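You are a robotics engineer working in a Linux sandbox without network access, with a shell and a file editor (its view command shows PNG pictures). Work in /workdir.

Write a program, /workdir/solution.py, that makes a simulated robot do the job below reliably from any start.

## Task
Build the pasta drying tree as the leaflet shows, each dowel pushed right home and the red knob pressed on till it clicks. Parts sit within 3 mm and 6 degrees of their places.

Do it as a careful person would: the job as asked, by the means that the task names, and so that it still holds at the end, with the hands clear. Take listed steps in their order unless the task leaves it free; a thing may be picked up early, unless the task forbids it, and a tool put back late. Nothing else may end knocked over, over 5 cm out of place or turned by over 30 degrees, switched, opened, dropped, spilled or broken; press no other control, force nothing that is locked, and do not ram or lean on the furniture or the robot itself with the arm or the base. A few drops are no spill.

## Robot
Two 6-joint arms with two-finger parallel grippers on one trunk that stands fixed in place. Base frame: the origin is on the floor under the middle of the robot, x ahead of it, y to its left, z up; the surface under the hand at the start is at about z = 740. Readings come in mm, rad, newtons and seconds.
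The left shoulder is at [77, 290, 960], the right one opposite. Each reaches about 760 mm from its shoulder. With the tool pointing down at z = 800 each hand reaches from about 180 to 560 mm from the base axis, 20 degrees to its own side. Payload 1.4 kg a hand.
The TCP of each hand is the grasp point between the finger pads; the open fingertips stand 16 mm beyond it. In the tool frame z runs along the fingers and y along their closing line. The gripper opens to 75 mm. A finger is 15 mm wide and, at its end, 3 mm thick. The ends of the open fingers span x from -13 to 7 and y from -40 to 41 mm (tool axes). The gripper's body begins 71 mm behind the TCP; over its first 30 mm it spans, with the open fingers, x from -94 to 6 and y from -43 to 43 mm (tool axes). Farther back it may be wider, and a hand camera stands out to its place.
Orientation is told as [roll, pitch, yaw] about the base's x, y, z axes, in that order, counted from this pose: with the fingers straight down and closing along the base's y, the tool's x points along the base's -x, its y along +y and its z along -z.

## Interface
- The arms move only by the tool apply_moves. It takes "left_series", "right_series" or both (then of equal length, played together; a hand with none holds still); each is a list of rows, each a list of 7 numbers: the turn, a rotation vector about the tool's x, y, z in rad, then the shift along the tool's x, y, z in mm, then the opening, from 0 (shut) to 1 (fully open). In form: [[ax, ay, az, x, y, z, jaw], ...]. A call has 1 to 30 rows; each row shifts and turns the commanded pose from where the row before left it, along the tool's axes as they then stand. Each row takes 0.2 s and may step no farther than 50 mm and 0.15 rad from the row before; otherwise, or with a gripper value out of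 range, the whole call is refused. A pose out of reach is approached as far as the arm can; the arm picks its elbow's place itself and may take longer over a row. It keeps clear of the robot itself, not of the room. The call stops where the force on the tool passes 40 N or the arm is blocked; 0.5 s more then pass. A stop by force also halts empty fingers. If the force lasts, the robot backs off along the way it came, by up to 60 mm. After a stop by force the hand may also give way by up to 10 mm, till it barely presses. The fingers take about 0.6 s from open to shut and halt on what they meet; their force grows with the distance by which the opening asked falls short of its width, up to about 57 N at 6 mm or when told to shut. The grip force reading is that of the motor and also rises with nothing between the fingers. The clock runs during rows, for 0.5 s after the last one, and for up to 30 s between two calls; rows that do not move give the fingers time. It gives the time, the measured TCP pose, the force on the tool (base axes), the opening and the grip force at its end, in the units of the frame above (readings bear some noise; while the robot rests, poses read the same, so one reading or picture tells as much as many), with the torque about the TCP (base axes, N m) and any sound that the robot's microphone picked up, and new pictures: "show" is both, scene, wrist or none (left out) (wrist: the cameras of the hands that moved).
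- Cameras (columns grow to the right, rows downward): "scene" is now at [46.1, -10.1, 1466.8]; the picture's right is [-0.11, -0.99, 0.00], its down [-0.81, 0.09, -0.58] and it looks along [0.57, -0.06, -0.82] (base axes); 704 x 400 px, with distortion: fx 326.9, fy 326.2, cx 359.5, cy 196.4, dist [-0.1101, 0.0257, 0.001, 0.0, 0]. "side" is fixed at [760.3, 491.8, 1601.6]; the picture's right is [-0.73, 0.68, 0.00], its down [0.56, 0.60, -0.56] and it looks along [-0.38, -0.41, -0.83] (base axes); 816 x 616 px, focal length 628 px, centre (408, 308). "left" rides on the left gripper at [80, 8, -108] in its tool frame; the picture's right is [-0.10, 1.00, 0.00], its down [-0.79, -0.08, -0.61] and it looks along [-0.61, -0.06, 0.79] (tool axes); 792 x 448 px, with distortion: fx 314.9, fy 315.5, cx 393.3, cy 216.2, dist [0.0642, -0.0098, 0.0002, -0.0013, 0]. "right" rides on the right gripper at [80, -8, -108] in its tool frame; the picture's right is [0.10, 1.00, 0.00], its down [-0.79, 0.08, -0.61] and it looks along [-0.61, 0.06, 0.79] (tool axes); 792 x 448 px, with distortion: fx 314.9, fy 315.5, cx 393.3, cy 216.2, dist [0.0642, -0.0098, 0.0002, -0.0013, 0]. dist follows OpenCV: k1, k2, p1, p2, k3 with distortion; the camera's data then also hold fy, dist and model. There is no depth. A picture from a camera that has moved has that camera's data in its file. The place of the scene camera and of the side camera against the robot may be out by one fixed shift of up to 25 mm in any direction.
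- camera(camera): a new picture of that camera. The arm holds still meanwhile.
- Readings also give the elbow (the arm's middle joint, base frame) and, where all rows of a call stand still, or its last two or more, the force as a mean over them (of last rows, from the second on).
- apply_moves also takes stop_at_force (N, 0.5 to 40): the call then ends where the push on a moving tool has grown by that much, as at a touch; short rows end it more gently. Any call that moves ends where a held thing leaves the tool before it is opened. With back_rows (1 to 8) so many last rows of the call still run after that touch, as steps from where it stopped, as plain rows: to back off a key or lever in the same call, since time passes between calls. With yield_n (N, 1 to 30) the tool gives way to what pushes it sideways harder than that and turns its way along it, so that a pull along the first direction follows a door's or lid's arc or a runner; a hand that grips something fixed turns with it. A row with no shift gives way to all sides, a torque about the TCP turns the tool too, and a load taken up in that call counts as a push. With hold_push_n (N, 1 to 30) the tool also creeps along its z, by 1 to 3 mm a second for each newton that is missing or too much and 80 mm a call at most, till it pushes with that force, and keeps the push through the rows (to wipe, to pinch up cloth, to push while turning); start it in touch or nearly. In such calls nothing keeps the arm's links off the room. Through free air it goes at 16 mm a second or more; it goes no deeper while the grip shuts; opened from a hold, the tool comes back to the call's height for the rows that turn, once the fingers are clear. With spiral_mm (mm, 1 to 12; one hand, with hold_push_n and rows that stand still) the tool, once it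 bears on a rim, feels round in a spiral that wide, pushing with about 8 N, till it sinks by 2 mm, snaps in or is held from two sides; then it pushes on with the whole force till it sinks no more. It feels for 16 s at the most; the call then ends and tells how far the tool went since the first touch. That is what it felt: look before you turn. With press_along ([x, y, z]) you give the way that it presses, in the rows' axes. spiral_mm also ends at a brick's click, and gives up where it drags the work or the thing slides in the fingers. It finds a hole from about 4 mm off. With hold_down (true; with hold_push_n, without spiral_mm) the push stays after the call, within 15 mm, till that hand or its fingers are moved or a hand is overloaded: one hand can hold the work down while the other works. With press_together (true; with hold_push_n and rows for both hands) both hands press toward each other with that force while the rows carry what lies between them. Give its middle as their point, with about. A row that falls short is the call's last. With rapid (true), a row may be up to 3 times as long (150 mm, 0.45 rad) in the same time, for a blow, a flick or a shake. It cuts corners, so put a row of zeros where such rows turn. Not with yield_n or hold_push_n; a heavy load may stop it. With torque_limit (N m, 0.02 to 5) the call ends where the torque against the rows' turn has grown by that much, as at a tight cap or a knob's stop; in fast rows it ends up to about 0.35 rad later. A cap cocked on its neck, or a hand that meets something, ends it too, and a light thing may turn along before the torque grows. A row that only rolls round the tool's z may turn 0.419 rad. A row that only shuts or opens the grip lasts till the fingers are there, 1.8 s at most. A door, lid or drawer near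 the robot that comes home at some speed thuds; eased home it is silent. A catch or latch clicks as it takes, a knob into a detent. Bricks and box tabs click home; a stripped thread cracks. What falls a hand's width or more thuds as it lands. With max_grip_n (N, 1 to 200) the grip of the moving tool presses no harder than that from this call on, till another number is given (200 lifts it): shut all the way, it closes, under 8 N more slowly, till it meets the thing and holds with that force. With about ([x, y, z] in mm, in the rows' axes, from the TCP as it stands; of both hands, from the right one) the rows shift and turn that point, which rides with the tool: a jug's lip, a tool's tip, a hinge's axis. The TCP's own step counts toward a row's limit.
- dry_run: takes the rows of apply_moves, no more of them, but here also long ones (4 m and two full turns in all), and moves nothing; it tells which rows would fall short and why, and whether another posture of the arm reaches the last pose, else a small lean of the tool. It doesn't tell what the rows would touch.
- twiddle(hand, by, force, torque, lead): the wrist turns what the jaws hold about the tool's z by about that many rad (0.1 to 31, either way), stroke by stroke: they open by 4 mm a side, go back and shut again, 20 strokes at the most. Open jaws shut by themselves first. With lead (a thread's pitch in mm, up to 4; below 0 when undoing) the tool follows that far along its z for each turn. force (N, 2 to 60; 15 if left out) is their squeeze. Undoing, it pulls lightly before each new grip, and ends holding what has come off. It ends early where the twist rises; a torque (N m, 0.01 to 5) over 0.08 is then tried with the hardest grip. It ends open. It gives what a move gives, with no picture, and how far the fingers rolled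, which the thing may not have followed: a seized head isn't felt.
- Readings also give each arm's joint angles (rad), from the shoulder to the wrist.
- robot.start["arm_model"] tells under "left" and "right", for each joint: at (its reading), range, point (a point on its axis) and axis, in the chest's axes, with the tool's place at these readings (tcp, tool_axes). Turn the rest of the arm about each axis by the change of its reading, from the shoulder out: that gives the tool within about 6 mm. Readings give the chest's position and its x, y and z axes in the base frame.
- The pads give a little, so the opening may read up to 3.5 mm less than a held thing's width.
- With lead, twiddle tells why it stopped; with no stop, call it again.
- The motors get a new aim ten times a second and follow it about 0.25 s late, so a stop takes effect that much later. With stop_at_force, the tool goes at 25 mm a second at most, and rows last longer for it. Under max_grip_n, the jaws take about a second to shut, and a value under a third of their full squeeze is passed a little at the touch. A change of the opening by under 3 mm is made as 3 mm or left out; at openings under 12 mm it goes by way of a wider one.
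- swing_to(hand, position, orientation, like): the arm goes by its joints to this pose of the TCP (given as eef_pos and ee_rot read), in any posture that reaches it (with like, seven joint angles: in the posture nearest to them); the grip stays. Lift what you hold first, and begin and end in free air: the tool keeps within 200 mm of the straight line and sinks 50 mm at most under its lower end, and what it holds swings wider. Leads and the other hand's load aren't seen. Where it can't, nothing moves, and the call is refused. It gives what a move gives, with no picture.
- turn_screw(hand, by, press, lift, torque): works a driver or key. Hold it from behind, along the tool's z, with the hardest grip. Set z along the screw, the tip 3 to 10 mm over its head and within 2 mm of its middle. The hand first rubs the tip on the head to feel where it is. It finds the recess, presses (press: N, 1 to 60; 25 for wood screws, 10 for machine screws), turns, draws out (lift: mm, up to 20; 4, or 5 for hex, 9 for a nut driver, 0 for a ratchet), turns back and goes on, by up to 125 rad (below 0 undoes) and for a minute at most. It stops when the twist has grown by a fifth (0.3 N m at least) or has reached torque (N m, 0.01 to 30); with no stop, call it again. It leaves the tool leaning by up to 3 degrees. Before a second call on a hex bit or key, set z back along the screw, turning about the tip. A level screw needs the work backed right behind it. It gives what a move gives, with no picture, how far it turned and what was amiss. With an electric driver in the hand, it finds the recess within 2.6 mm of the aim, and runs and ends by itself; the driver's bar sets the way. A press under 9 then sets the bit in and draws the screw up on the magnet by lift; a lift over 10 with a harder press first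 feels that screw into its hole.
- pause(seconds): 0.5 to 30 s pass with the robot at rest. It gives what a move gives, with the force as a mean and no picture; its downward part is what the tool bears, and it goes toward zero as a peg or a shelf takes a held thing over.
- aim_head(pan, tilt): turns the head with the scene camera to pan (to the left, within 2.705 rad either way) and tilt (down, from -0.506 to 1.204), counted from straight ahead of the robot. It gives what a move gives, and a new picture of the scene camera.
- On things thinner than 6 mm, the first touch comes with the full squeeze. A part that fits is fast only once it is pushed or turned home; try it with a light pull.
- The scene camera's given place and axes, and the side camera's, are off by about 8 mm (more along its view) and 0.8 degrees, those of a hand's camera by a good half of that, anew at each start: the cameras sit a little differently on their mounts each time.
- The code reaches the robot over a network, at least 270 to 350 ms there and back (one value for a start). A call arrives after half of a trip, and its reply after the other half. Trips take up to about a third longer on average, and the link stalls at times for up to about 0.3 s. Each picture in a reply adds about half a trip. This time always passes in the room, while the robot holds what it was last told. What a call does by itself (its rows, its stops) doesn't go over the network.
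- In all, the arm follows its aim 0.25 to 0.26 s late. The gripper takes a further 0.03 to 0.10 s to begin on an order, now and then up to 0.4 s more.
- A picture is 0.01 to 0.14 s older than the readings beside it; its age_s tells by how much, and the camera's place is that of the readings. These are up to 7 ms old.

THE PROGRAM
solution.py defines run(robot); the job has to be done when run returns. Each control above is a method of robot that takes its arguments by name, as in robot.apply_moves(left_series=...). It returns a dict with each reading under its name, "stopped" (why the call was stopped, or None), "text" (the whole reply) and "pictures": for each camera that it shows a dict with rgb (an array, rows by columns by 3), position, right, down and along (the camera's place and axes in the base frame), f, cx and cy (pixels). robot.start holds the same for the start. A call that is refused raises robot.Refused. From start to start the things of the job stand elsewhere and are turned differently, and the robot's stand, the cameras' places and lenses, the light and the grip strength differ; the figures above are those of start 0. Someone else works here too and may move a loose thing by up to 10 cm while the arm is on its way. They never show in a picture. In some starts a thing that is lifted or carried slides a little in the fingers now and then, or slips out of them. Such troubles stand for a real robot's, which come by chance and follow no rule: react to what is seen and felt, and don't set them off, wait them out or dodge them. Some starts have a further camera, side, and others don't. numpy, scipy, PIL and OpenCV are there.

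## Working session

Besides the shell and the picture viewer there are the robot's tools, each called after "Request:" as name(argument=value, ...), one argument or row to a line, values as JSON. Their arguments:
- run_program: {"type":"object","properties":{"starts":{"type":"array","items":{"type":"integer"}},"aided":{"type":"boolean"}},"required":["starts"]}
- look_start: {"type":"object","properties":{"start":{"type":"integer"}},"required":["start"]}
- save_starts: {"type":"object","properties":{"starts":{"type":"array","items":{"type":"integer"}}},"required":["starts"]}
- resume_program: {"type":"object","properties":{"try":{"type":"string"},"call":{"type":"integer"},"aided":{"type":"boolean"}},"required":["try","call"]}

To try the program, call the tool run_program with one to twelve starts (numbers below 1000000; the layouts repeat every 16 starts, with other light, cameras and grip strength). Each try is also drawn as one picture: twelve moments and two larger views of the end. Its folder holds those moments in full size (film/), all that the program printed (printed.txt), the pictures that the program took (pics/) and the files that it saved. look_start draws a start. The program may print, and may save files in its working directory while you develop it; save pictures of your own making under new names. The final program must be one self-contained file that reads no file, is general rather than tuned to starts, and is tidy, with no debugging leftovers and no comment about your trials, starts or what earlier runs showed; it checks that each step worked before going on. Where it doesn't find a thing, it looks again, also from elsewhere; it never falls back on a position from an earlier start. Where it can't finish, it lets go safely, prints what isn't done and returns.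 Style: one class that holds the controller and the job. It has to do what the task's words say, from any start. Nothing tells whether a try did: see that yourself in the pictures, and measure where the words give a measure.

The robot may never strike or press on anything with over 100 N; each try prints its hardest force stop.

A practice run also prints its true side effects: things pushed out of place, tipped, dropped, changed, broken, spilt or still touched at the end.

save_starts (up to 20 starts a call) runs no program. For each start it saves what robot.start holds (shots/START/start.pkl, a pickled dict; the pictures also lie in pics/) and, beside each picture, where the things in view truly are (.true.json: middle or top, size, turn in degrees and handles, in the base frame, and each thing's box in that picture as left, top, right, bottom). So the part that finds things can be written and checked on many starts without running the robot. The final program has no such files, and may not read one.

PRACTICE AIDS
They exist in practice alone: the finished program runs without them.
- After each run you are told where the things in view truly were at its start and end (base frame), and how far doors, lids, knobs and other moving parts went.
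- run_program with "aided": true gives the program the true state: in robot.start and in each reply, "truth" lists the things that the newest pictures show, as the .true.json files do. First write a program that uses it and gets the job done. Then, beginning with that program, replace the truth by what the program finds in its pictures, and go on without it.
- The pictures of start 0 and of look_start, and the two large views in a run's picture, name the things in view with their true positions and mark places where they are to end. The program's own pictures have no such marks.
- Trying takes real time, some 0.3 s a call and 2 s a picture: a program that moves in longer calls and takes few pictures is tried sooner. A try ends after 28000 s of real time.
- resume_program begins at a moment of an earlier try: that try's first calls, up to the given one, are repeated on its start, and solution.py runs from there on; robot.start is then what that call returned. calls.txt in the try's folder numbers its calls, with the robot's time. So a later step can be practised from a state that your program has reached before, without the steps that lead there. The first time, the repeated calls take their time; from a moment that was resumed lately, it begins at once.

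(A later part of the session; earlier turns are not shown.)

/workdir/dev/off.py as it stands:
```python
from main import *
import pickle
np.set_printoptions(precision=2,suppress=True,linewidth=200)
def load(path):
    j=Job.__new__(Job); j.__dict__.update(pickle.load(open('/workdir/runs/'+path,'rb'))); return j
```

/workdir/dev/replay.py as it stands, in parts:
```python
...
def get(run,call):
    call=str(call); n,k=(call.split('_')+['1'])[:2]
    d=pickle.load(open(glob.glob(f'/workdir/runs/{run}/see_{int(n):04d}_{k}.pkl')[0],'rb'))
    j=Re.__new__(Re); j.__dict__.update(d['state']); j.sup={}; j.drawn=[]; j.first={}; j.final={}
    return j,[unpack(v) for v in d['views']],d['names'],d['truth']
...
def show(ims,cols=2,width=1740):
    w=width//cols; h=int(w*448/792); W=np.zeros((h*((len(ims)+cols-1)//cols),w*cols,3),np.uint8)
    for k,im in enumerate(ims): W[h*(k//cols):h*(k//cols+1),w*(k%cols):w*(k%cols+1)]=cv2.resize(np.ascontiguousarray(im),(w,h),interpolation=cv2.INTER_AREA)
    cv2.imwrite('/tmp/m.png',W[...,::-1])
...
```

Request:
run_program(
  starts=[0,1,2,3,4,5,6,7,8,10,11,13],
  aided=true,
)

```text
start 0: the program ran to its end; ended at 739 s after 321 calls; force stops 0; side effects: none; picture: runs/043_start0/film.png
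truly, at the start (base frame, mm): pegged foot bar middle [366.0, -9.0, 768.0], turned 108.0 degrees; cross bar middle [535.0, -22.0, 755.0], turned -167.0 degrees; plain post middle [387.0, -403.0, 800.0], turned 62.0 degrees; drilled post middle [453.0, -247.0, 828.0], turned -32.0 degrees; dowel middle [279.0, 247.0, 761.0], turned -74.0 degrees; dowel middle [317.0, 259.0, 761.0], turned -74.0 degrees; dowel middle [356.0, 270.0, 761.0], turned -74.0 degrees; dowel middle [394.0, 281.0, 761.0], turned -74.0 degrees; dowel middle [433.0, 292.0, 761.0], turned -74.0 degrees; dowel middle [471.0, 304.0, 761.0], turned -74.0 degrees; dowel middle [509.0, 315.0, 761.0], turned -74.0 degrees; dowel middle [548.0, 326.0, 761.0], turned -74.0 degrees; top knob middle [312.0, -445.0, 758.0], turned -168.0 degrees; dowel rest middle [413.0, 287.0, 751.0], turned -74.0 degrees
truly, at the end (base frame, mm): pegged foot bar middle [384.0, -70.0, 768.0], turned 74.0 degrees; cross bar middle [384.0, -70.0, 755.0], turned -106.0 degrees; plain post middle [384.0, -70.0, 830.0], turned -106.0 degrees; drilled post middle [384.0, -70.0, 953.0], turned 74.0 degrees; dowel middle [279.0, 247.0, 761.0], turned -74.0 degrees; dowel middle [317.0, 259.0, 761.0], turned -74.0 degrees; dowel middle [356.0, 270.0, 761.0], turned -74.0 degrees; dowel middle [394.0, 281.0, 761.0], turned -74.0 degrees; dowel middle [433.0, 292.0, 761.0], turned -74.0 degrees; dowel middle [471.0, 304.0, 761.0], turned -74.0 degrees; dowel middle [509.0, 315.0, 761.0], turned -74.0 degrees; dowel middle [548.0, 326.0, 761.0], turned -74.0 degrees; top knob middle [312.0, -445.0, 758.0], turned -168.0 degrees; dowel rest middle [413.0, 287.0, 751.0], turned -74.0 degrees
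Trouble with the cross bar: the cross bar has slipped out
Trouble with the cross bar: the cross bar is not where it was
Trouble with the plain post: the plain post has slipped out

start 1: the program ran to its end; ended at 714 s after 310 calls; force stops 0; side effects: none; picture: runs/043_start1/film.png
truly, at the start (base frame, mm): pegged foot bar middle [466.0, 67.0, 768.0], turned -33.0 degrees; cross bar middle [467.0, -266.0, 755.0], turned -76.0 degrees; plain post middle [271.0, -322.0, 800.0], turned 74.0 degrees; drilled post middle [354.0, -466.0, 828.0], turned 68.0 degrees; dowel middle [291.0, 371.0, 761.0], turned -91.0 degrees; dowel middle [331.0, 371.0, 761.0], turned -91.0 degrees; dowel middle [371.0, 370.0, 761.0], turned -91.0 degrees; dowel middle [411.0, 370.0, 761.0], turned -91.0 degrees; dowel middle [451.0, 369.0, 761.0], turned -91.0 degrees; dowel middle [491.0, 369.0, 761.0], turned -91.0 degrees; dowel middle [531.0, 368.0, 761.0], turned -91.0 degrees; dowel middle [571.0, 368.0, 761.0], turned -91.0 degrees; top knob middle [452.0, -373.0, 758.0], turned 156.0 degrees; dowel rest middle [431.0, 370.0, 751.0], turned -91.0 degrees
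truly, at the end (base frame, mm): pegged foot bar middle [399.0, -57.0, 768.0], turned 1.0 degrees; cross bar middle [399.0, -57.0, 755.0], turned 1.0 degrees; plain post middle [399.0, -57.0, 830.0], turned 1.0 degrees; drilled post middle [185.0, 115.0, 760.0], turned -71.0 degrees; dowel middle [291.0, 371.0, 761.0], turned -91.0 degrees; dowel middle [331.0, 371.0, 761.0], turned -91.0 degrees; dowel middle [371.0, 370.0, 761.0], turned -91.0 degrees; dowel middle [411.0, 370.0, 761.0], turned -91.0 degrees; dowel middle [451.0, 369.0, 761.0], turned -91.0 degrees; dowel middle [491.0, 369.0, 761.0], turned -91.0 degrees; dowel middle [531.0, 368.0, 761.0], turned -91.0 degrees; dowel middle [571.0, 368.0, 761.0], turned -91.0 degrees; top knob middle [452.0, -373.0, 758.0], turned 156.0 degrees; dowel rest middle [431.0, 370.0, 751.0], turned -91.0 degrees
Trouble with the cross bar: the cross bar has slipped out
Trouble with the plain post: the plain post has slipped out
Trouble with the drilled post: the right arm finds no free way
Trouble with the drilled post: the drilled post has slipped out
Trouble with the drilled post: the drilled post is not where it was
Trouble with the drilled post: the drilled post is not where it was
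Trouble with the drilled post: the drilled post is not where it was
Trouble with the drilled post: the drilled post is not where it was
Not done: the drilled post.

start 2: the program ran to its end; ended at 875 s after 379 calls; force stops 0; side effects: none; picture: runs/043_start2/film.png
truly, at the start (base frame, mm): pegged foot bar middle [437.0, -69.0, 768.0], turned -46.0 degrees; cross bar middle [250.0, -438.0, 755.0], turned 145.0 degrees; plain post middle [260.0, 64.0, 800.0], turned 20.0 degrees; drilled post middle [299.0, -237.0, 828.0], turned 173.0 degrees; dowel middle [211.0, 246.0, 761.0], turned -94.0 degrees; dowel middle [251.0, 243.0, 761.0], turned -94.0 degrees; dowel middle [291.0, 241.0, 761.0], turned -94.0 degrees; dowel middle [330.0, 238.0, 761.0], turned -94.0 degrees; dowel middle [370.0, 235.0, 761.0], turned -94.0 degrees; dowel middle [410.0, 232.0, 761.0], turned -94.0 degrees; dowel middle [450.0, 229.0, 761.0], turned -94.0 degrees; dowel middle [490.0, 226.0, 761.0], turned -94.0 degrees; top knob middle [213.0, -96.0, 758.0], turned 90.0 degrees; dowel rest middle [350.0, 236.0, 751.0], turned -94.0 degrees
truly, at the end (base frame, mm): pegged foot bar middle [428.0, 26.0, 768.0], turned -44.0 degrees; cross bar middle [428.0, 26.0, 755.0], turned 137.0 degrees; plain post middle [428.0, 25.0, 830.0], turned -44.0 degrees; drilled post middle [428.0, 26.0, 953.0], turned 136.0 degrees; dowel middle [211.0, 246.0, 761.0], turned -94.0 degrees; dowel middle [251.0, 243.0, 761.0], turned -94.0 degrees; dowel middle [291.0, 241.0, 761.0], turned -94.0 degrees; dowel middle [330.0, 238.0, 761.0], turned -94.0 degrees; dowel middle [370.0, 235.0, 761.0], turned -94.0 degrees; dowel middle [410.0, 232.0, 761.0],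 turned -94.0 degrees; dowel middle [450.0, 229.0, 761.0], turned -94.0 degrees; dowel middle [491.0, 238.0, 761.0], turned -93.0 degrees; top knob middle [410.0, -405.0, 758.0], turned 59.0 degrees; dowel rest middle [350.0, 236.0, 751.0], turned -94.0 degrees
Trouble with the cross bar: the cross bar has slipped out
Trouble with the plain post: the plain post has slipped out
Trouble with the plain post: stopped in row 5 (right hand): the held thing left the tool; the commanded pose is now the measured one
Trouble with the plain post: the plain post is not where it was
Trouble with the drilled post: the drilled post has slipped out

start 3: the program ran to its end; ended at 859 s after 398 calls; force stops 0; side effects: none; picture: runs/043_start3/film.png
truly, at the start (base frame, mm): pegged foot bar middle [566.0, -100.0, 768.0], turned 171.0 degrees; cross bar middle [499.0, -200.0, 755.0], turned -93.0 degrees; plain post middle [534.0, -441.0, 800.0], turned 28.0 degrees; drilled post middle [440.0, -300.0, 828.0], turned -176.0 degrees; dowel middle [398.0, 262.0, 761.0], turned -118.0 degrees; dowel middle [434.0, 243.0, 761.0], turned -118.0 degrees; dowel middle [469.0, 224.0, 761.0], turned -118.0 degrees; dowel middle [504.0, 206.0, 761.0], turned -118.0 degrees; dowel middle [540.0, 187.0, 761.0], turned -118.0 degrees; dowel middle [575.0, 168.0, 761.0], turned -118.0 degrees; dowel middle [610.0, 149.0, 761.0], turned -118.0 degrees; dowel middle [645.0, 130.0, 761.0], turned -118.0 degrees; top knob middle [343.0, -54.0, 758.0], turned -114.0 degrees; dowel rest middle [522.0, 196.0, 751.0], turned -118.0 degrees
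truly, at the end (base frame, mm): pegged foot bar middle [422.0, -57.0, 768.0], turned -150.0 degrees; cross bar middle [423.0, -57.0, 755.0], turned 30.0 degrees; plain post middle [422.0, -57.0, 830.0], turned 30.0 degrees; drilled post middle [422.0, -57.0, 953.0], turned -150.0 degrees; dowel middle [398.0, 262.0, 761.0], turned -118.0 degrees; dowel middle [434.0, 243.0, 761.0], turned -118.0 degrees; dowel middle [469.0, 224.0, 761.0], turned -118.0 degrees; dowel middle [504.0, 206.0, 761.0], turned -118.0 degrees; dowel middle [540.0, 187.0, 761.0], turned -118.0 degrees; dowel middle [575.0, 168.0, 761.0], turned -118.0 degrees; dowel middle [610.0, 149.0, 761.0], turned -118.0 degrees; dowel middle [645.0, 130.0, 761.0], turned -118.0 degrees; top knob middle [421.0, -442.0, 758.0], turned -159.0 degrees
Trouble with the cross bar: the cross bar has slipped out
Trouble with the plain post: the plain post has slipped out
Trouble with the plain post: the fingers missed the plain post
Trouble with the plain post: the fingers missed the plain post
Trouble with the plain post: the fingers missed the plain post
Trouble with the plain post: the plain post is not where it was
Trouble with the drilled post: the robot cut a move short

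start 4: the program ran to its end; ended at 435 s after 171 calls; force stops 0; side effects: none; picture: runs/043_start4/film.png
truly, at the start (base frame, mm): pegged foot bar middle [643.0, -41.0, 768.0], turned 90.0 degrees; cross bar middle [238.0, 52.0, 755.0], turned -178.0 degrees; plain post middle [414.0, -80.0, 800.0], turned 30.0 degrees; drilled post middle [319.0, -350.0, 828.0], turned -95.0 degrees; dowel middle [216.0, 374.0, 761.0], turned -96.0 degrees; dowel middle [256.0, 370.0, 761.0], turned -96.0 degrees; dowel middle [295.0, 366.0, 761.0], turned -96.0 degrees; dowel middle [335.0, 362.0, 761.0], turned -96.0 degrees; dowel middle [375.0, 358.0, 761.0], turned -96.0 degrees; dowel middle [415.0, 354.0, 761.0], turned -96.0 degrees; dowel middle [455.0, 350.0, 761.0], turned -96.0 degrees; dowel middle [494.0, 346.0, 761.0], turned -96.0 degrees; top knob middle [301.0, -256.0, 758.0], turned -10.0 degrees; dowel rest middle [355.0, 360.0, 751.0], turned -96.0 degrees
truly, at the end (base frame, mm): pegged foot bar middle [424.0, -55.0, 768.0], turned 131.0 degrees; cross bar middle [454.0, -75.0, 795.0], turned 38.0 degrees; plain post middle [435.0, -284.0, 800.0], turned 0.0 degrees; drilled post middle [319.0, -350.0, 828.0], turned -95.0 degrees; dowel middle [216.0, 374.0, 761.0], turned -96.0 degrees; dowel middle [256.0, 370.0, 761.0], turned -96.0 degrees; dowel middle [295.0, 366.0, 761.0], turned -96.0 degrees; dowel middle [335.0, 362.0, 761.0], turned -96.0 degrees; dowel middle [375.0, 358.0, 761.0], turned -96.0 degrees; dowel middle [415.0, 354.0, 761.0], turned -96.0 degrees; dowel middle [455.0, 350.0, 761.0], turned -96.0 degrees; dowel middle [494.0, 346.0, 761.0], turned -96.0 degrees; top knob middle [436.0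, -407.0, 758.0], turned -40.0 degrees; dowel rest middle [355.0, 360.0, 751.0], turned -96.0 degrees
Trouble with the foot bar: the foot bar is not where it was
Trouble with the cross bar: the cross bar has slipped out
Trouble with the cross bar: the cross bar is not where it was
Trouble with the cross bar: the cross bar is not where it was
Trouble with the cross bar: the cross bar is not where it was
Trouble with the cross bar: the cross bar is not where it was
Trouble with the cross bar: the cross bar is not where it was
Not done: the cross bar, the plain post, the drilled post.

start 5: the program ran to its end; ended at 946 s after 386 calls; force stops 0; side effects: none; picture: runs/043_start5/film.png
truly, at the start (base frame, mm): pegged foot bar middle [428.0, -106.0, 768.0], turned -83.0 degrees; cross bar middle [473.0, -514.0, 755.0], turned -83.0 degrees; plain post middle [284.0, -148.0, 800.0], turned 38.0 degrees; drilled post middle [519.0, -66.0, 828.0], turned -115.0 degrees; dowel middle [252.0, 282.0, 761.0], turned -90.0 degrees; dowel middle [292.0, 282.0, 761.0], turned -90.0 degrees; dowel middle [332.0, 282.0, 761.0], turned -90.0 degrees; dowel middle [372.0, 283.0, 761.0], turned -90.0 degrees; dowel middle [412.0, 283.0, 761.0], turned -90.0 degrees; dowel middle [452.0, 283.0, 761.0], turned -90.0 degrees; dowel middle [492.0, 284.0, 761.0], turned -90.0 degrees; dowel middle [532.0, 284.0, 761.0], turned -90.0 degrees; top knob middle [230.0, -371.0, 758.0], turned -88.0 degrees; dowel rest middle [392.0, 283.0, 751.0], turned -90.0 degrees; leaflet middle [703.0, 183.0, 873.0], turned -101.0 degrees
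truly, at the end (base frame, mm): pegged foot bar middle [415.0, -44.0, 768.0], turned -4.0 degrees; cross bar middle [415.0, -43.0, 755.0], turned -4.0 degrees; plain post middle [414.0, -44.0, 830.0], turned -4.0 degrees; drilled post middle [204.0, -316.0, 760.0], turned -102.0 degrees; dowel middle [252.0, 282.0, 761.0], turned -90.0 degrees; dowel middle [292.0, 282.0, 761.0], turned -90.0 degrees; dowel middle [332.0, 282.0, 761.0], turned -90.0 degrees; dowel middle [372.0, 283.0, 761.0], turned -90.0 degrees; dowel middle [412.0, 283.0, 761.0], turned -90.0 degrees; dowel middle [452.0, 283.0, 761.0], turned -90.0 degrees; dowel middle [492.0, 284.0, 761.0], turned -90.0 degrees; dowel middle [532.0, 284.0, 761.0], turned -90.0 degrees; top knob middle [230.0, -371.0, 758.0], turned -88.0 degrees; dowel rest middle [392.0, 283.0, 751.0], turned -90.0 degrees
Trouble with the cross bar: the cross bar has slipped out
Trouble with the cross bar: the cross bar is not where it was
Trouble with the cross bar: the cross bar is not where it was
Trouble with the cross bar: the cross bar is not where it was
Trouble with the cross bar: the fingers missed the cross bar
Trouble with the drilled post: the drilled post has slipped out
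Trouble with the drilled post: the drilled post is not where it was
Trouble with the drilled post: the drilled post is not where it was
Trouble with the drilled post: the drilled post is not where it was
Trouble with the drilled post: the drilled post is not where it was
Trouble with the drilled post: the drilled post is not where it was
Not done: the drilled post.

start 6: the program ran to its end; ended at 1077 s after 435 calls; force stops 0; side effects: dt head on the floor; picture: runs/043_start6/film.png
truly, at the start (base frame, mm): pegged foot bar middle [488.0, -121.0, 768.0], turned 106.0 degrees; cross bar middle [440.0, -501.0, 755.0], turned -94.0 degrees; plain post middle [641.0, -268.0, 800.0], turned 68.0 degrees; drilled post middle [457.0, -355.0, 828.0], turned -178.0 degrees; dowel middle [386.0, 144.0, 761.0], turned -75.0 degrees; dowel middle [424.0, 154.0, 761.0], turned -75.0 degrees; dowel middle [463.0, 164.0, 761.0], turned -75.0 degrees; dowel middle [502.0, 174.0, 761.0], turned -75.0 degrees; dowel middle [540.0, 185.0, 761.0], turned -75.0 degrees; dowel middle [579.0, 195.0, 761.0], turned -75.0 degrees; dowel middle [618.0, 205.0, 761.0], turned -75.0 degrees; dowel middle [657.0, 215.0, 761.0], turned -75.0 degrees; top knob middle [374.0, -306.0, 758.0], turned -54.0 degrees; dowel rest middle [521.0, 180.0, 751.0], turned -75.0 degrees
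truly, at the end (base frame, mm): pegged foot bar middle [422.0, -120.0, 768.0], turned 140.0 degrees; cross bar middle [422.0, -120.0, 755.0], turned -40.0 degrees; plain post middle [422.0, -120.0, 830.0], turned 140.0 degrees; drilled post middle [137.0, -259.0, 47.0], turned -156.0 degrees; dowel middle [386.0, 144.0, 761.0], turned -75.0 degrees; dowel middle [424.0, 154.0, 761.0], turned -75.0 degrees; dowel middle [463.0, 164.0, 761.0], turned -75.0 degrees; dowel middle [502.0, 174.0, 761.0], turned -75.0 degrees; dowel middle [540.0, 185.0, 761.0], turned -75.0 degrees; dowel middle [579.0, 195.0, 761.0], turned -75.0 degrees; dowel middle [618.0, 205.0, 761.0], turned -75.0 degrees; dowel middle [657.0, 215.0, 761.0], turned -75.0 degrees; top knob middle [388.0, -413.0, 758.0], turned -56.0 degrees
Trouble with the cross bar: the cross bar has slipped out
Trouble with the plain post: the plain post has slipped out
Trouble with the drilled post: the drilled post has slipped out
Trouble with the drilled post: the drilled post is not where it was
Trouble with the drilled post: the drilled post is nowhere to be seen
Trouble with the drilled post: the drilled post is not where it was
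Trouble with the drilled post: the drilled post is nowhere to be seen
Trouble with the drilled post: the drilled post is nowhere to be seen
Not done: the drilled post.

start 7: the program ran to its end; ended at 652 s after 297 calls; force stops 0; side effects: none; picture: runs/043_start7/film.png
truly, at the start (base frame, mm): pegged foot bar middle [445.0, 172.0, 768.0], turned -161.0 degrees; cross bar middle [511.0, -222.0, 755.0], turned -117.0 degrees; plain post middle [289.0, 24.0, 800.0], turned -126.0 degrees; drilled post middle [236.0, -247.0, 828.0], turned -137.0 degrees; dowel middle [233.0, 371.0, 761.0], turned -94.0 degrees; dowel middle [272.0, 368.0, 761.0], turned -94.0 degrees; dowel middle [312.0, 366.0, 761.0], turned -94.0 degrees; dowel middle [352.0, 363.0, 761.0], turned -94.0 degrees; dowel middle [392.0, 360.0, 761.0], turned -94.0 degrees; dowel middle [432.0, 358.0, 761.0], turned -94.0 degrees; dowel middle [472.0, 355.0, 761.0], turned -94.0 degrees; dowel middle [512.0, 353.0, 761.0], turned -94.0 degrees; top knob middle [360.0, -371.0, 758.0], turned 38.0 degrees; dowel rest middle [372.0, 362.0, 751.0], turned -94.0 degrees
truly, at the end (base frame, mm): pegged foot bar middle [394.0, -53.0, 768.0], turned -180.0 degrees; cross bar middle [395.0, -53.0, 755.0], turned 1.0 degrees; plain post middle [395.0, -53.0, 830.0], turned -179.0 degrees; drilled post middle [395.0, -53.0, 953.0], turned -179.0 degrees; dowel middle [233.0, 371.0, 761.0], turned -94.0 degrees; dowel middle [272.0, 368.0, 761.0], turned -94.0 degrees; dowel middle [312.0, 366.0, 761.0], turned -94.0 degrees; dowel middle [352.0, 363.0, 761.0], turned -94.0 degrees; dowel middle [392.0, 360.0, 761.0], turned -94.0 degrees; dowel middle [432.0,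 358.0, 761.0], turned -94.0 degrees; dowel middle [472.0, 355.0, 761.0], turned -94.0 degrees; dowel middle [512.0, 353.0, 761.0], turned -94.0 degrees; top knob middle [360.0, -371.0, 758.0], turned 38.0 degrees; dowel rest middle [372.0, 362.0, 751.0], turned -94.0 degrees
Trouble with the cross bar: the cross bar has slipped out
Trouble with the plain post: the plain post has slipped out
Trouble with the drilled post: the drilled post has slipped out

start 8: the program ran to its end; ended at 465 s after 214 calls; force stops 0; side effects: none; picture: runs/043_start8/film.png
truly, at the start (base frame, mm): pegged foot bar middle [345.0, 106.0, 768.0], turned -87.0 degrees; cross bar middle [452.0, -124.0, 755.0], turned -95.0 degrees; plain post middle [239.0, 40.0, 800.0], turned 87.0 degrees; drilled post middle [442.0, -274.0, 828.0], turned -148.0 degrees; dowel middle [254.0, 418.0, 761.0], turned -90.0 degrees; dowel middle [294.0, 418.0, 761.0], turned -90.0 degrees; dowel middle [334.0, 418.0, 761.0], turned -90.0 degrees; dowel middle [374.0, 418.0, 761.0], turned -90.0 degrees; dowel middle [414.0, 419.0, 761.0], turned -90.0 degrees; dowel middle [454.0, 419.0, 761.0], turned -90.0 degrees; dowel middle [494.0, 419.0, 761.0], turned -90.0 degrees; dowel middle [534.0, 420.0, 761.0], turned -90.0 degrees; top knob middle [222.0, -304.0, 758.0], turned -100.0 degrees; dowel rest middle [394.0, 419.0, 751.0], turned -90.0 degrees
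truly, at the end (base frame, mm): pegged foot bar middle [402.0, -48.0, 768.0], turned -159.0 degrees; cross bar middle [403.0, -48.0, 755.0], turned 21.0 degrees; plain post middle [402.0, -48.0, 830.0], turned 21.0 degrees; drilled post middle [402.0, -48.0, 953.0], turned -159.0 degrees; dowel middle [254.0, 418.0, 761.0], turned -90.0 degrees; dowel middle [294.0, 418.0, 761.0], turned -90.0 degrees; dowel middle [334.0, 418.0, 761.0], turned -90.0 degrees; dowel middle [374.0, 418.0, 761.0], turned -90.0 degrees; dowel middle [414.0, 419.0, 761.0], turned -90.0 degrees; dowel middle [454.0, 419.0, 761.0], turned -90.0 degrees; dowel middle [494.0, 419.0, 761.0], turned -90.0 degrees; dowel middle [534.0, 420.0, 761.0], turned -90.0 degrees; top knob middle [222.0, -304.0, 758.0], turned -100.0 degrees; dowel rest middle [394.0, 419.0, 751.0], turned -90.0 degrees
Trouble with the cross bar: the cross bar has slipped out

start 10: the program ran to its end; ended at 643 s after 299 calls; force stops 0; side effects: none; picture: runs/043_start10/film.png
truly, at the start (base frame, mm): pegged foot bar middle [610.0, 108.0, 768.0], turned -162.0 degrees; cross bar middle [456.0, -114.0, 755.0], turned -153.0 degrees; plain post middle [400.0, 165.0, 800.0], turned -64.0 degrees; drilled post middle [269.0, -208.0, 828.0], turned -80.0 degrees; dowel middle [325.0, 392.0, 761.0], turned -103.0 degrees; dowel middle [364.0, 382.0, 761.0], turned -103.0 degrees; dowel middle [403.0, 373.0, 761.0], turned -103.0 degrees; dowel middle [442.0, 364.0, 761.0], turned -103.0 degrees; dowel middle [481.0, 355.0, 761.0], turned -103.0 degrees; dowel middle [520.0, 345.0, 761.0], turned -103.0 degrees; dowel middle [559.0, 336.0, 761.0], turned -103.0 degrees; dowel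 middle [597.0, 327.0, 761.0], turned -103.0 degrees; top knob middle [364.0, -323.0, 758.0], turned -161.0 degrees; dowel rest middle [461.0, 359.0, 751.0], turned -103.0 degrees
truly, at the end (base frame, mm): pegged foot bar middle [400.0, -51.0, 768.0], turned 138.0 degrees; cross bar middle [400.0, -51.0, 755.0], turned -42.0 degrees; plain post middle [400.0, -52.0, 830.0], turned 138.0 degrees; drilled post middle [400.0, -52.0, 953.0], turned -42.0 degrees; dowel middle [325.0, 392.0, 761.0], turned -103.0 degrees; dowel middle [364.0, 382.0, 761.0], turned -103.0 degrees; dowel middle [403.0, 373.0, 761.0], turned -103.0 degrees; dowel middle [442.0, 364.0, 761.0], turned -103.0 degrees; dowel middle [481.0, 355.0, 761.0], turned -103.0 degrees; dowel middle [520.0, 345.0, 761.0], turned -103.0 degrees; dowel middle [559.0, 336.0, 761.0], turned -103.0 degrees; dowel middle [597.0, 327.0, 761.0], turned -103.0 degrees; top knob middle [364.0, -323.0, 758.0], turned -161.0 degrees; dowel rest middle [461.0, 359.0, 751.0], turned -103.0 degrees; ribbed roller middle [287.0, -785.0, 766.0], turned -90.0 degrees; smooth roller middle [352.0, -785.0, 766.0], turned -90.0 degrees
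Trouble with the cross bar: the cross bar has slipped out
Trouble with the cross bar: the cross bar is not where it was
Trouble with the plain post: the plain post has slipped out

start 11: the program ran to its end; ended at 744 s after 351 calls; force stops 0; side effects: none; picture: runs/043_start11/film.png
truly, at the start (base frame, mm): pegged foot bar middle [585.0, -194.0, 768.0], turned -6.0 degrees; cross bar middle [304.0, -257.0, 755.0], turned -171.0 degrees; plain post middle [407.0, -93.0, 800.0], turned 93.0 degrees; drilled post middle [565.0, -70.0, 828.0], turned -4.0 degrees; dowel middle [335.0, 422.0, 761.0], turned -110.0 degrees; dowel middle [372.0, 409.0, 761.0], turned -110.0 degrees; dowel middle [410.0, 395.0, 761.0], turned -110.0 degrees; dowel middle [447.0, 381.0, 761.0], turned -110.0 degrees; dowel middle [485.0, 368.0, 761.0], turned -110.0 degrees; dowel middle [523.0, 354.0, 761.0], turned -110.0 degrees; dowel middle [560.0, 340.0, 761.0], turned -110.0 degrees; dowel middle [598.0, 327.0, 761.0], turned -110.0 degrees; top knob middle [431.0, -295.0, 758.0], turned 6.0 degrees; dowel rest middle [466.0, 374.0, 751.0], turned -110.0 degrees
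truly, at the end (base frame, mm): pegged foot bar middle [405.0, -52.0, 768.0], turned -10.0 degrees; cross bar middle [405.0, -52.0, 755.0], turned 170.0 degrees; plain post middle [405.0, -52.0, 830.0], turned 169.0 degrees; drilled post middle [405.0, -52.0, 953.0], turned -11.0 degrees; dowel middle [343.0, 416.0, 761.0], turned -108.0 degrees; dowel middle [381.0, 402.0, 761.0], turned -108.0 degrees; dowel middle [430.0, 392.0, 761.0], turned -117.0 degrees; dowel middle [457.0, 378.0, 761.0], turned -108.0 degrees; dowel middle [495.0, 366.0, 761.0], turned -108.0 degrees; dowel middle [532.0, 353.0, 761.0], turned -108.0 degrees; dowel middle [571.0, 340.0, 761.0], turned -108.0 degrees; dowel middle [609.0, 327.0, 761.0], turned -108.0 degrees; top knob middle [359.0, -471.0, 758.0], turned 5.0 degrees; dowel rest middle [476.0, 372.0, 751.0], turned -108.0 degrees
Trouble with the cross bar: the cross bar has slipped out
Trouble with the cross bar: the cross bar is not where it was
Trouble with the plain post: the plain post has slipped out
Trouble with the drilled post: the drilled post has slipped out

start 13: the program ran to its end; ended at 1049 s after 423 calls; force stops 0; side effects: dt head on the floor; picture: runs/043_start13/film.png
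truly, at the start (base frame, mm): pegged foot bar middle [446.0, 132.0, 768.0], turned -158.0 degrees; cross bar middle [232.0, 102.0, 755.0], turned -172.0 degrees; plain post middle [350.0, -288.0, 800.0], turned 79.0 degrees; drilled post middle [421.0, -121.0, 828.0], turned 178.0 degrees; dowel middle [239.0, 438.0, 761.0], turned -85.0 degrees; dowel middle [279.0, 442.0, 761.0], turned -85.0 degrees; dowel middle [319.0, 446.0, 761.0], turned -85.0 degrees; dowel middle [359.0, 449.0, 761.0], turned -85.0 degrees; dowel middle [398.0, 453.0, 761.0], turned -85.0 degrees; dowel middle [438.0, 457.0, 761.0], turned -85.0 degrees; dowel middle [478.0, 460.0, 761.0], turned -85.0 degrees; dowel middle [518.0, 464.0, 761.0], turned -85.0 degrees; top knob middle [279.0, -185.0, 758.0], turned -66.0 degrees; dowel rest middle [378.0, 451.0, 751.0], turned -85.0 degrees
truly, at the end (base frame, mm): pegged foot bar middle [389.0, -55.0, 768.0], turned -150.0 degrees; cross bar middle [389.0, -55.0, 755.0], turned -150.0 degrees; plain post middle [389.0, -55.0, 830.0], turned 30.0 degrees; drilled post middle [58.0, -696.0, 20.0], turned -60.0 degrees; dowel middle [239.0, 438.0, 761.0], turned -85.0 degrees; dowel middle [279.0, 442.0, 761.0], turned -85.0 degrees; dowel middle [319.0, 446.0, 761.0], turned -85.0 degrees; dowel middle [359.0, 449.0, 761.0], turned -85.0 degrees; dowel middle [398.0, 453.0, 761.0], turned -85.0 degrees; dowel middle [438.0, 457.0, 761.0], turned -85.0 degrees; dowel middle [478.0, 460.0, 761.0], turned -85.0 degrees; dowel middle [518.0, 464.0, 761.0], turned -85.0 degrees; top knob middle [378.0, -384.0, 758.0], turned -112.0 degrees; dowel rest middle [378.0, 451.0, 751.0], turned -85.0 degrees; ribbed roller middle [237.0, -835.0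, 766.0], turned -90.0 degrees; smooth roller middle [302.0, -835.0, 766.0], turned -90.0 degrees
Trouble with the cross bar: the cross bar has slipped out
Trouble with the plain post: the plain post has slipped out
Trouble with the drilled post: the drilled post has slipped out
Trouble with the drilled post: the drilled post is not where it was
Trouble with the drilled post: the drilled post is not where it was
Trouble with the drilled post: the drilled post is not where it was
Trouble with the drilled post: the drilled post is not where it was
Trouble with the drilled post: the drilled post is not where it was
Not done: the drilled post.
```

```bash
cd /workdir/dev; for n in 1 4 5; do d=../runs/043_start$n; echo "== $d"; grep -E "FAIL|DROP|LYING|INSPECTED|TOW|DONE|GRIP" $d/notes.txt | cut -c1-230 | tail -22; done
```

```text
== ../runs/043_start1
[147 310s] INSPECTED plain [ 259. -203.  760.] [-0.46 -0.89  0.  ] [([253.0, -211.0, 760.0], 153.0, 90)]
[150 319s] GRIP plain right p72 [-3.  3. 81.] cost 8.1
[171 366s] GRIP plain right p8 [ 0.  0. 68.] cost 0.4
[222 451s] DONE the plain post True 262s real 74s cpu 247MB
[226 462s] GRIP drilled right p24 [  1.   1. 138.] cost 0.5
[236 482s] FAIL the drilled post RuntimeError('the right arm finds no free way') travel:1270 < bring:1796 < bring:2175 < mount:1804 < add_part:1939
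[248 509s] LYING [] [] []
[253 522s] GRIP drilled right p24 [  1.   1. 138.] cost 0.5
[268 551s] DROP drilled [ 370.  -58. 1068.] 0.0
[269 558s] FAIL the drilled post RuntimeError('the drilled post has slipped out') check_load:1543 < mount:1808 < add_part:1939
[276 577s] LYING [('drilled post', [185.0, 115.0, 760.0], 90)] [('drilled', array([207., 126., 822.]), array([ 0., -0.,  1.]))] []
[281 598s] FAIL the drilled post RuntimeError('the drilled post is not where it was') inspect:1424 < inspect:2187 < recover:1983 < <lambda>:2121
[283 608s] LYING [('drilled post', [185.0, 115.0, 760.0], 90)] [('drilled', array([207., 125., 822.]), array([ 0., -0.,  1.]))] []
[288 629s] FAIL the drilled post RuntimeError('the drilled post is not where it was') inspect:1424 < inspect:2187 < recover:1983 < <lambda>:2121
[290 640s] LYING [('drilled post', [185.0, 115.0, 760.0], 90)] [('drilled', array([208., 125., 822.]), array([ 0., -0.,  1.]))] []
[295 660s] FAIL the drilled post RuntimeError('the drilled post is not where it was') inspect:1424 < inspect:2187 < recover:1983 < <lambda>:2121
[297 670s] LYING [('drilled post', [185.0, 115.0, 760.0], 90)] [('drilled', array([208., 125., 822.]), array([ 0., -0.,  1.]))] []
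[302 691s] INSPECTED drilled [208. 123. 823.] [ 0. -0.  1.] [([185.0, 115.0, 760.0], -71.0, 90)]
[305 697s] GRIP drilled right p24 [ -1.  -1. 138.] cost 1.8
[308 704s] FAIL the drilled post RuntimeError('the drilled post is not where it was') confirm:1464 < take_hold:1522 < take_hold:2131 < pick_up:1561 < fetch:1685 < bring:1794 < bring:2175
[308 704s] DONE the drilled post False 220s real 115s cpu 247MB
[310 714s] DONE clearing the hands True 4s real 115s cpu 247MB
== ../runs/043_start4
[120 256s] DROP cross [ 367. -112.  842.] 0.0
[121 262s] FAIL the cross bar RuntimeError('the cross bar has slipped out') check_load:1543 < mount:1808 < add_part:1939
[129 283s] LYING [('cross bar', [454.0, -75.0, 795.0], 90)] [('cross', array([ 473., -107.,  762.]), array([ 0.48, -0.77,  0.43]))] []
[134 308s] FAIL the cross bar RuntimeError('the cross bar is not where it was') inspect:1424 < inspect:2187 < recover:1983 < <lambda>:2121
[136 317s] LYING [('cross bar', [454.0, -75.0, 795.0], 90)] [('cross', array([443., -97., 796.]), array([-0.53,  0.85, -0.01]))] []
[138 328s] INSPECTED cross [444. -97. 794.] [-0.52  0.85 -0.01] [([454.0, -75.0, 795.0], 38.0, 90)]
[141 332s] GRIP cross right p90 [-19. -39.  15.] cost 1.4
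[143 338s] FAIL the cross bar RuntimeError('the cross bar is not where it was') confirm:1464 < take_hold:1522 < take_hold:2131 < pick_up:1561 < put_aside:1638 < fetch:1687 < bring:1794
[145 347s] LYING [('cross bar', [454.0, -75.0, 795.0], 90)] [('cross', array([443., -97., 795.]), array([-0.53,  0.85, -0.01]))] []
[147 359s] INSPECTED cross [445. -97. 794.] [-0.53  0.85 -0.01] [([454.0, -75.0, 795.0], 38.0, 90)]
[150 363s] GRIP cross right p90 [-19. -39.  15.] cost 1.4
[152 368s] FAIL the cross bar RuntimeError('the cross bar is not where it was') confirm:1464 < take_hold:1522 < take_hold:2131 < pick_up:1561 < put_aside:1638 < fetch:1687 < bring:1794
[154 377s] LYING [('cross bar', [454.0, -75.0, 795.0], 90)] [('cross', array([443., -97., 796.]), array([-0.53,  0.85, -0.01]))] []
[156 388s] INSPECTED cross [445. -96. 794.] [-0.53  0.85 -0.01] [([454.0, -75.0, 795.0], 38.0, 90)]
[159 392s] GRIP cross right p90 [-19. -39.  15.] cost 1.4
[161 398s] FAIL the cross bar RuntimeError('the cross bar is not where it was') confirm:1464 < take_hold:1522 < take_hold:2131 < pick_up:1561 < put_aside:1638 < fetch:1687 < bring:1794
[163 406s] LYING [('cross bar', [454.0, -75.0, 795.0], 90)] [('cross', array([443., -97., 795.]), array([-0.53,  0.85, -0.01]))] []
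[165 417s] INSPECTED cross [445. -96. 794.] [-0.53  0.85 -0.01] [([454.0, -75.0, 795.0], 38.0, 90)]
[168 422s] GRIP cross right p90 [-19. -39.  15.] cost 1.4
[170 427s] FAIL the cross bar RuntimeError('the cross bar is not where it was') confirm:1464 < take_hold:1522 < take_hold:2131 < pick_up:1561 < put_aside:1638 < fetch:1687 < bring:1794
[170 427s] DONE the cross bar False 306s real 89s cpu 235MB
[171 434s] DONE clearing the hands True 3s real 89s cpu 235MB
== ../runs/043_start5
[229 494s] GRIP plain right p8 [-0. -0. 68.] cost 0.3
[243 523s] DROP plain [429. -61. 891.] 39.4
[265 558s] DONE the plain post True 89s real 100s cpu 228MB
[269 566s] GRIP drilled right p32 [  3.  -0. 137.] cost 0.8
[284 598s] DROP drilled [ 391.  -49. 1064.] 0.0
[285 604s] FAIL the drilled post RuntimeError('the drilled post has slipped out') check_load:1543 < mount:1808 < add_part:1939
[308 672s] LYING [('drilled post', [204.0, -316.0, 760.0], 90)] [] ['drilled']
[325 721s] LYING [('drilled post', [204.0, -316.0, 760.0], 90)] [] ['drilled']
[335 754s] LYING [('drilled post', [204.0, -316.0, 760.0], 90)] [('drilled', array([420., -47., 810.]), array([0.68, 0.73, 0.05]))] []
[337 760s] INSPECTED drilled [425. -73. 802.] [ 0.78  0.63 -0.02] [([204.0, -316.0, 760.0], -102.0, 90)]
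[337 760s] GRIP drilled left p56 [  3.   3. 152.] cost 3.3
[340 775s] FAIL the drilled post RuntimeError('the drilled post is not where it was') confirm:1464 < take_hold:1522 < take_hold:2131 < pick_up:1561 < put_aside:1638 < fetch:1687 < bring:1794
[348 802s] LYING [('drilled post', [204.0, -316.0, 760.0], 90)] [('drilled', array([409., -58., 800.]), array([-0.68, -0.74,  0.04]))] []
[353 821s] FAIL the drilled post RuntimeError('the drilled post is not where it was') inspect:1424 < inspect:2187 < recover:1983 < <lambda>:2121
[357 837s] LYING [('drilled post', [204.0, -316.0, 760.0], 90)] [('drilled', array([347., -44., 817.]), array([ 0.94, -0.1 ,  0.31]))] []
[362 855s] FAIL the drilled post RuntimeError('the drilled post is not where it was') inspect:1424 < inspect:2187 < recover:1983 < <lambda>:2121
[370 882s] LYING [('drilled post', [204.0, -316.0, 760.0], 90)] [('drilled', array([423., -43., 804.]), array([0.68, 0.73, 0.04]))] []
[372 889s] FAIL the drilled post RuntimeError('the drilled post is not where it was') inspect:1424 < inspect:2187 < recover:1983 < <lambda>:2121
[380 920s] LYING [('drilled post', [204.0, -316.0, 760.0], 90)] [('drilled', array([409., -59., 798.]), array([0.69, 0.72, 0.03]))] []
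[385 939s] FAIL the drilled post RuntimeError('the drilled post is not where it was') inspect:1424 < inspect:2187 < recover:1983 < <lambda>:2121
[385 939s] DONE the drilled post False 343s real 178s cpu 228MB
[386 946s] DONE clearing the hands True 4s real 178s cpu 228MB
```

```bash
cd /workdir/dev; cat > t7.py <<'E'
from replay import *
ims=[]
for a in sys.argv[1:]:
    run,c=a.split(':'); j,views,names,truth=get(run,c)
    for v in views:
        im=np.clip(v.image,0,255).astype(np.uint8); ims.append(im if v.camera=='scene' else im[::-1,::-1])
show(ims,2)
E
grep -E "see " ../runs/043_start1/notes.txt | sed -n '/^\[27[0-9]/,$p' | head -12; grep -E "see " ../runs/043_start5/notes.txt | sed -n '/^\[28[5-9]/,$p' | head -20;  grep -E "see " ../runs/043_start4/notes.txt | sed -n '/^\[13[5-9]/,$p' | head -8
```

```text
[273 561s] see lr cross=93 d1=100 d2=18 d3=97 d4=100 drilled=18 foot=100 knob=100 plain=95 MISSED drilled d2 2.9s
[273 561s] see lr cross=93 drilled=16 foot=100 plain=96 MISSED drilled 0.8s
[276 577s] see s cross=97 d1=100 d2=100 d3=100 d4=100 d5=100 d6=100 d7=100 d8=100 foot=92 knob=88 plain=94  1.3s
[276 577s] see s drilled=59  0.2s
[278 585s] see l cross=98 d1=65 d2=78 d3=62 d4=75 d5=99 d6=91 d7=95 d8=74 drilled=8 foot=96 plain=97 MISSED drilled 3.1s
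[281 598s] see r cross=100 d1=86 d2=95 d3=99 d4=94 d5=73 d6=69 d7=88 d8=88 drilled=39 MISSED drilled 1.4s
[283 608s] see s cross=98 d1=100 d2=100 d3=100 d4=100 d5=100 d6=100 d7=100 d8=100 foot=100 knob=83 plain=94  0.7s
[283 608s] see s drilled=54  0.2s
[285 615s] see l cross=94 d1=70 d2=73 d3=63 d4=77 d5=98 d6=96 d7=94 d8=73 drilled=8 foot=96 plain=97 MISSED drilled 3.7s
[288 629s] see r cross=100 d1=88 d2=95 d3=94 d4=93 d5=75 d6=89 d7=94 d8=92 drilled=43  2.3s
[288 629s] see r drilled=41 MISSED drilled 0.5s
[290 640s] see s cross=97 d1=100 d2=100 d3=100 d4=100 d5=100 d6=100 d7=100 d8=100 foot=92 knob=84 plain=93  1.1s
[136 317s] see s d1=100 d2=98 d3=100 d4=100 d5=96 d6=99 d7=95 d8=97 drilled=67 foot=84 knob=82 plain=96  2.2s
[136 317s] see s cross=88  0.5s
[138 328s] see r cross=49 d1=94 d2=91 d3=91 d4=97 d5=99 d6=100 foot=98  1.5s
[138 328s] see r cross=49  0.6s
[139 328s] see s cross=90 d1=100 d2=97 d3=100 d4=100 d5=96 d6=98 d7=95 d8=92 drilled=82 foot=80  2.1s
[141 332s] see r cross=65 d1=94 d2=93 d3=96 d4=82 d5=99 d6=95 d7=100 foot=100  3.1s
[143 338s] see r cross=22 d1=95 d2=99 d3=86 d4=84 foot=94 MISSED cross 1.9s
[143 338s] see r cross=34 MISSED cross 0.3s
```

```bash
cd /workdir/dev; grep -E "see " ../runs/043_start5/notes.txt | awk -F'[][ ]' '$2>=285 && $2<=310' | cut -c1-160; python t7.py 043_start1:276 043_start1:278 043_start4:136 043_start4:138 043_start4:143 043_start5:$(grep -E "see s" ../runs/043_start5/notes.txt | awk -F'[][ ]' '$2>=286{print $2; exit}')
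```

```text
[290 609s] see lr cross=100 d1=100 drilled=20 knob=42 plain=100 MISSED drilled knob 0.6s
[290 609s] see lr cross=100 drilled=22 plain=100 MISSED drilled 0.5s
[293 624s] see s cross=99 d1=100 d2=100 d3=100 d4=100 d5=100 d6=100 d7=100 d8=100 foot=100 knob=96 plain=73  0.5s
[293 624s] see s drilled=21 MISSED drilled 0.2s
[294 628s] see s cross=100 d1=100 d2=100 d3=100 d4=100 d5=100 d6=100 d7=100 d8=100 foot=100 knob=91 plain=51  2.1s
[294 628s] see s drilled=23 MISSED drilled 0.3s
[295 632s] see s cross=98 d1=100 d2=100 d3=100 d4=100 d5=100 d6=100 d7=100 d8=100 foot=100 knob=85 plain=72  0.6s
[295 632s] see s drilled=26 MISSED drilled 0.8s
[298 639s] see r cross=100 d1=87 d4=95 foot=95 plain=97  0.7s
[301 646s] see l cross=100 d1=78 d2=79 d4=82 d6=100 foot=94 plain=97  1.0s
[304 655s] see r cross=94 d1=92 d2=93 d3=95 d4=90 d5=97 d6=87 d7=98 d8=97 foot=97 plain=94  0.5s
[307 666s] see l cross=100 d1=87 d4=100 foot=97 knob=28 plain=97 MISSED knob 0.6s
[309 672s] see s cross=100 d1=100 d2=100 d3=100 d4=100 d5=99 d6=100 d7=100 d8=100 foot=100 knob=86 plain=67  0.5s
[310 674s] see s cross=100 d1=100 d2=100 d3=100 d4=100 d5=99 d6=100 d7=100 d8=100 foot=100 knob=95 plain=44  0.8s
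[310 674s] see s drilled=28 MISSED drilled 0.9s
```

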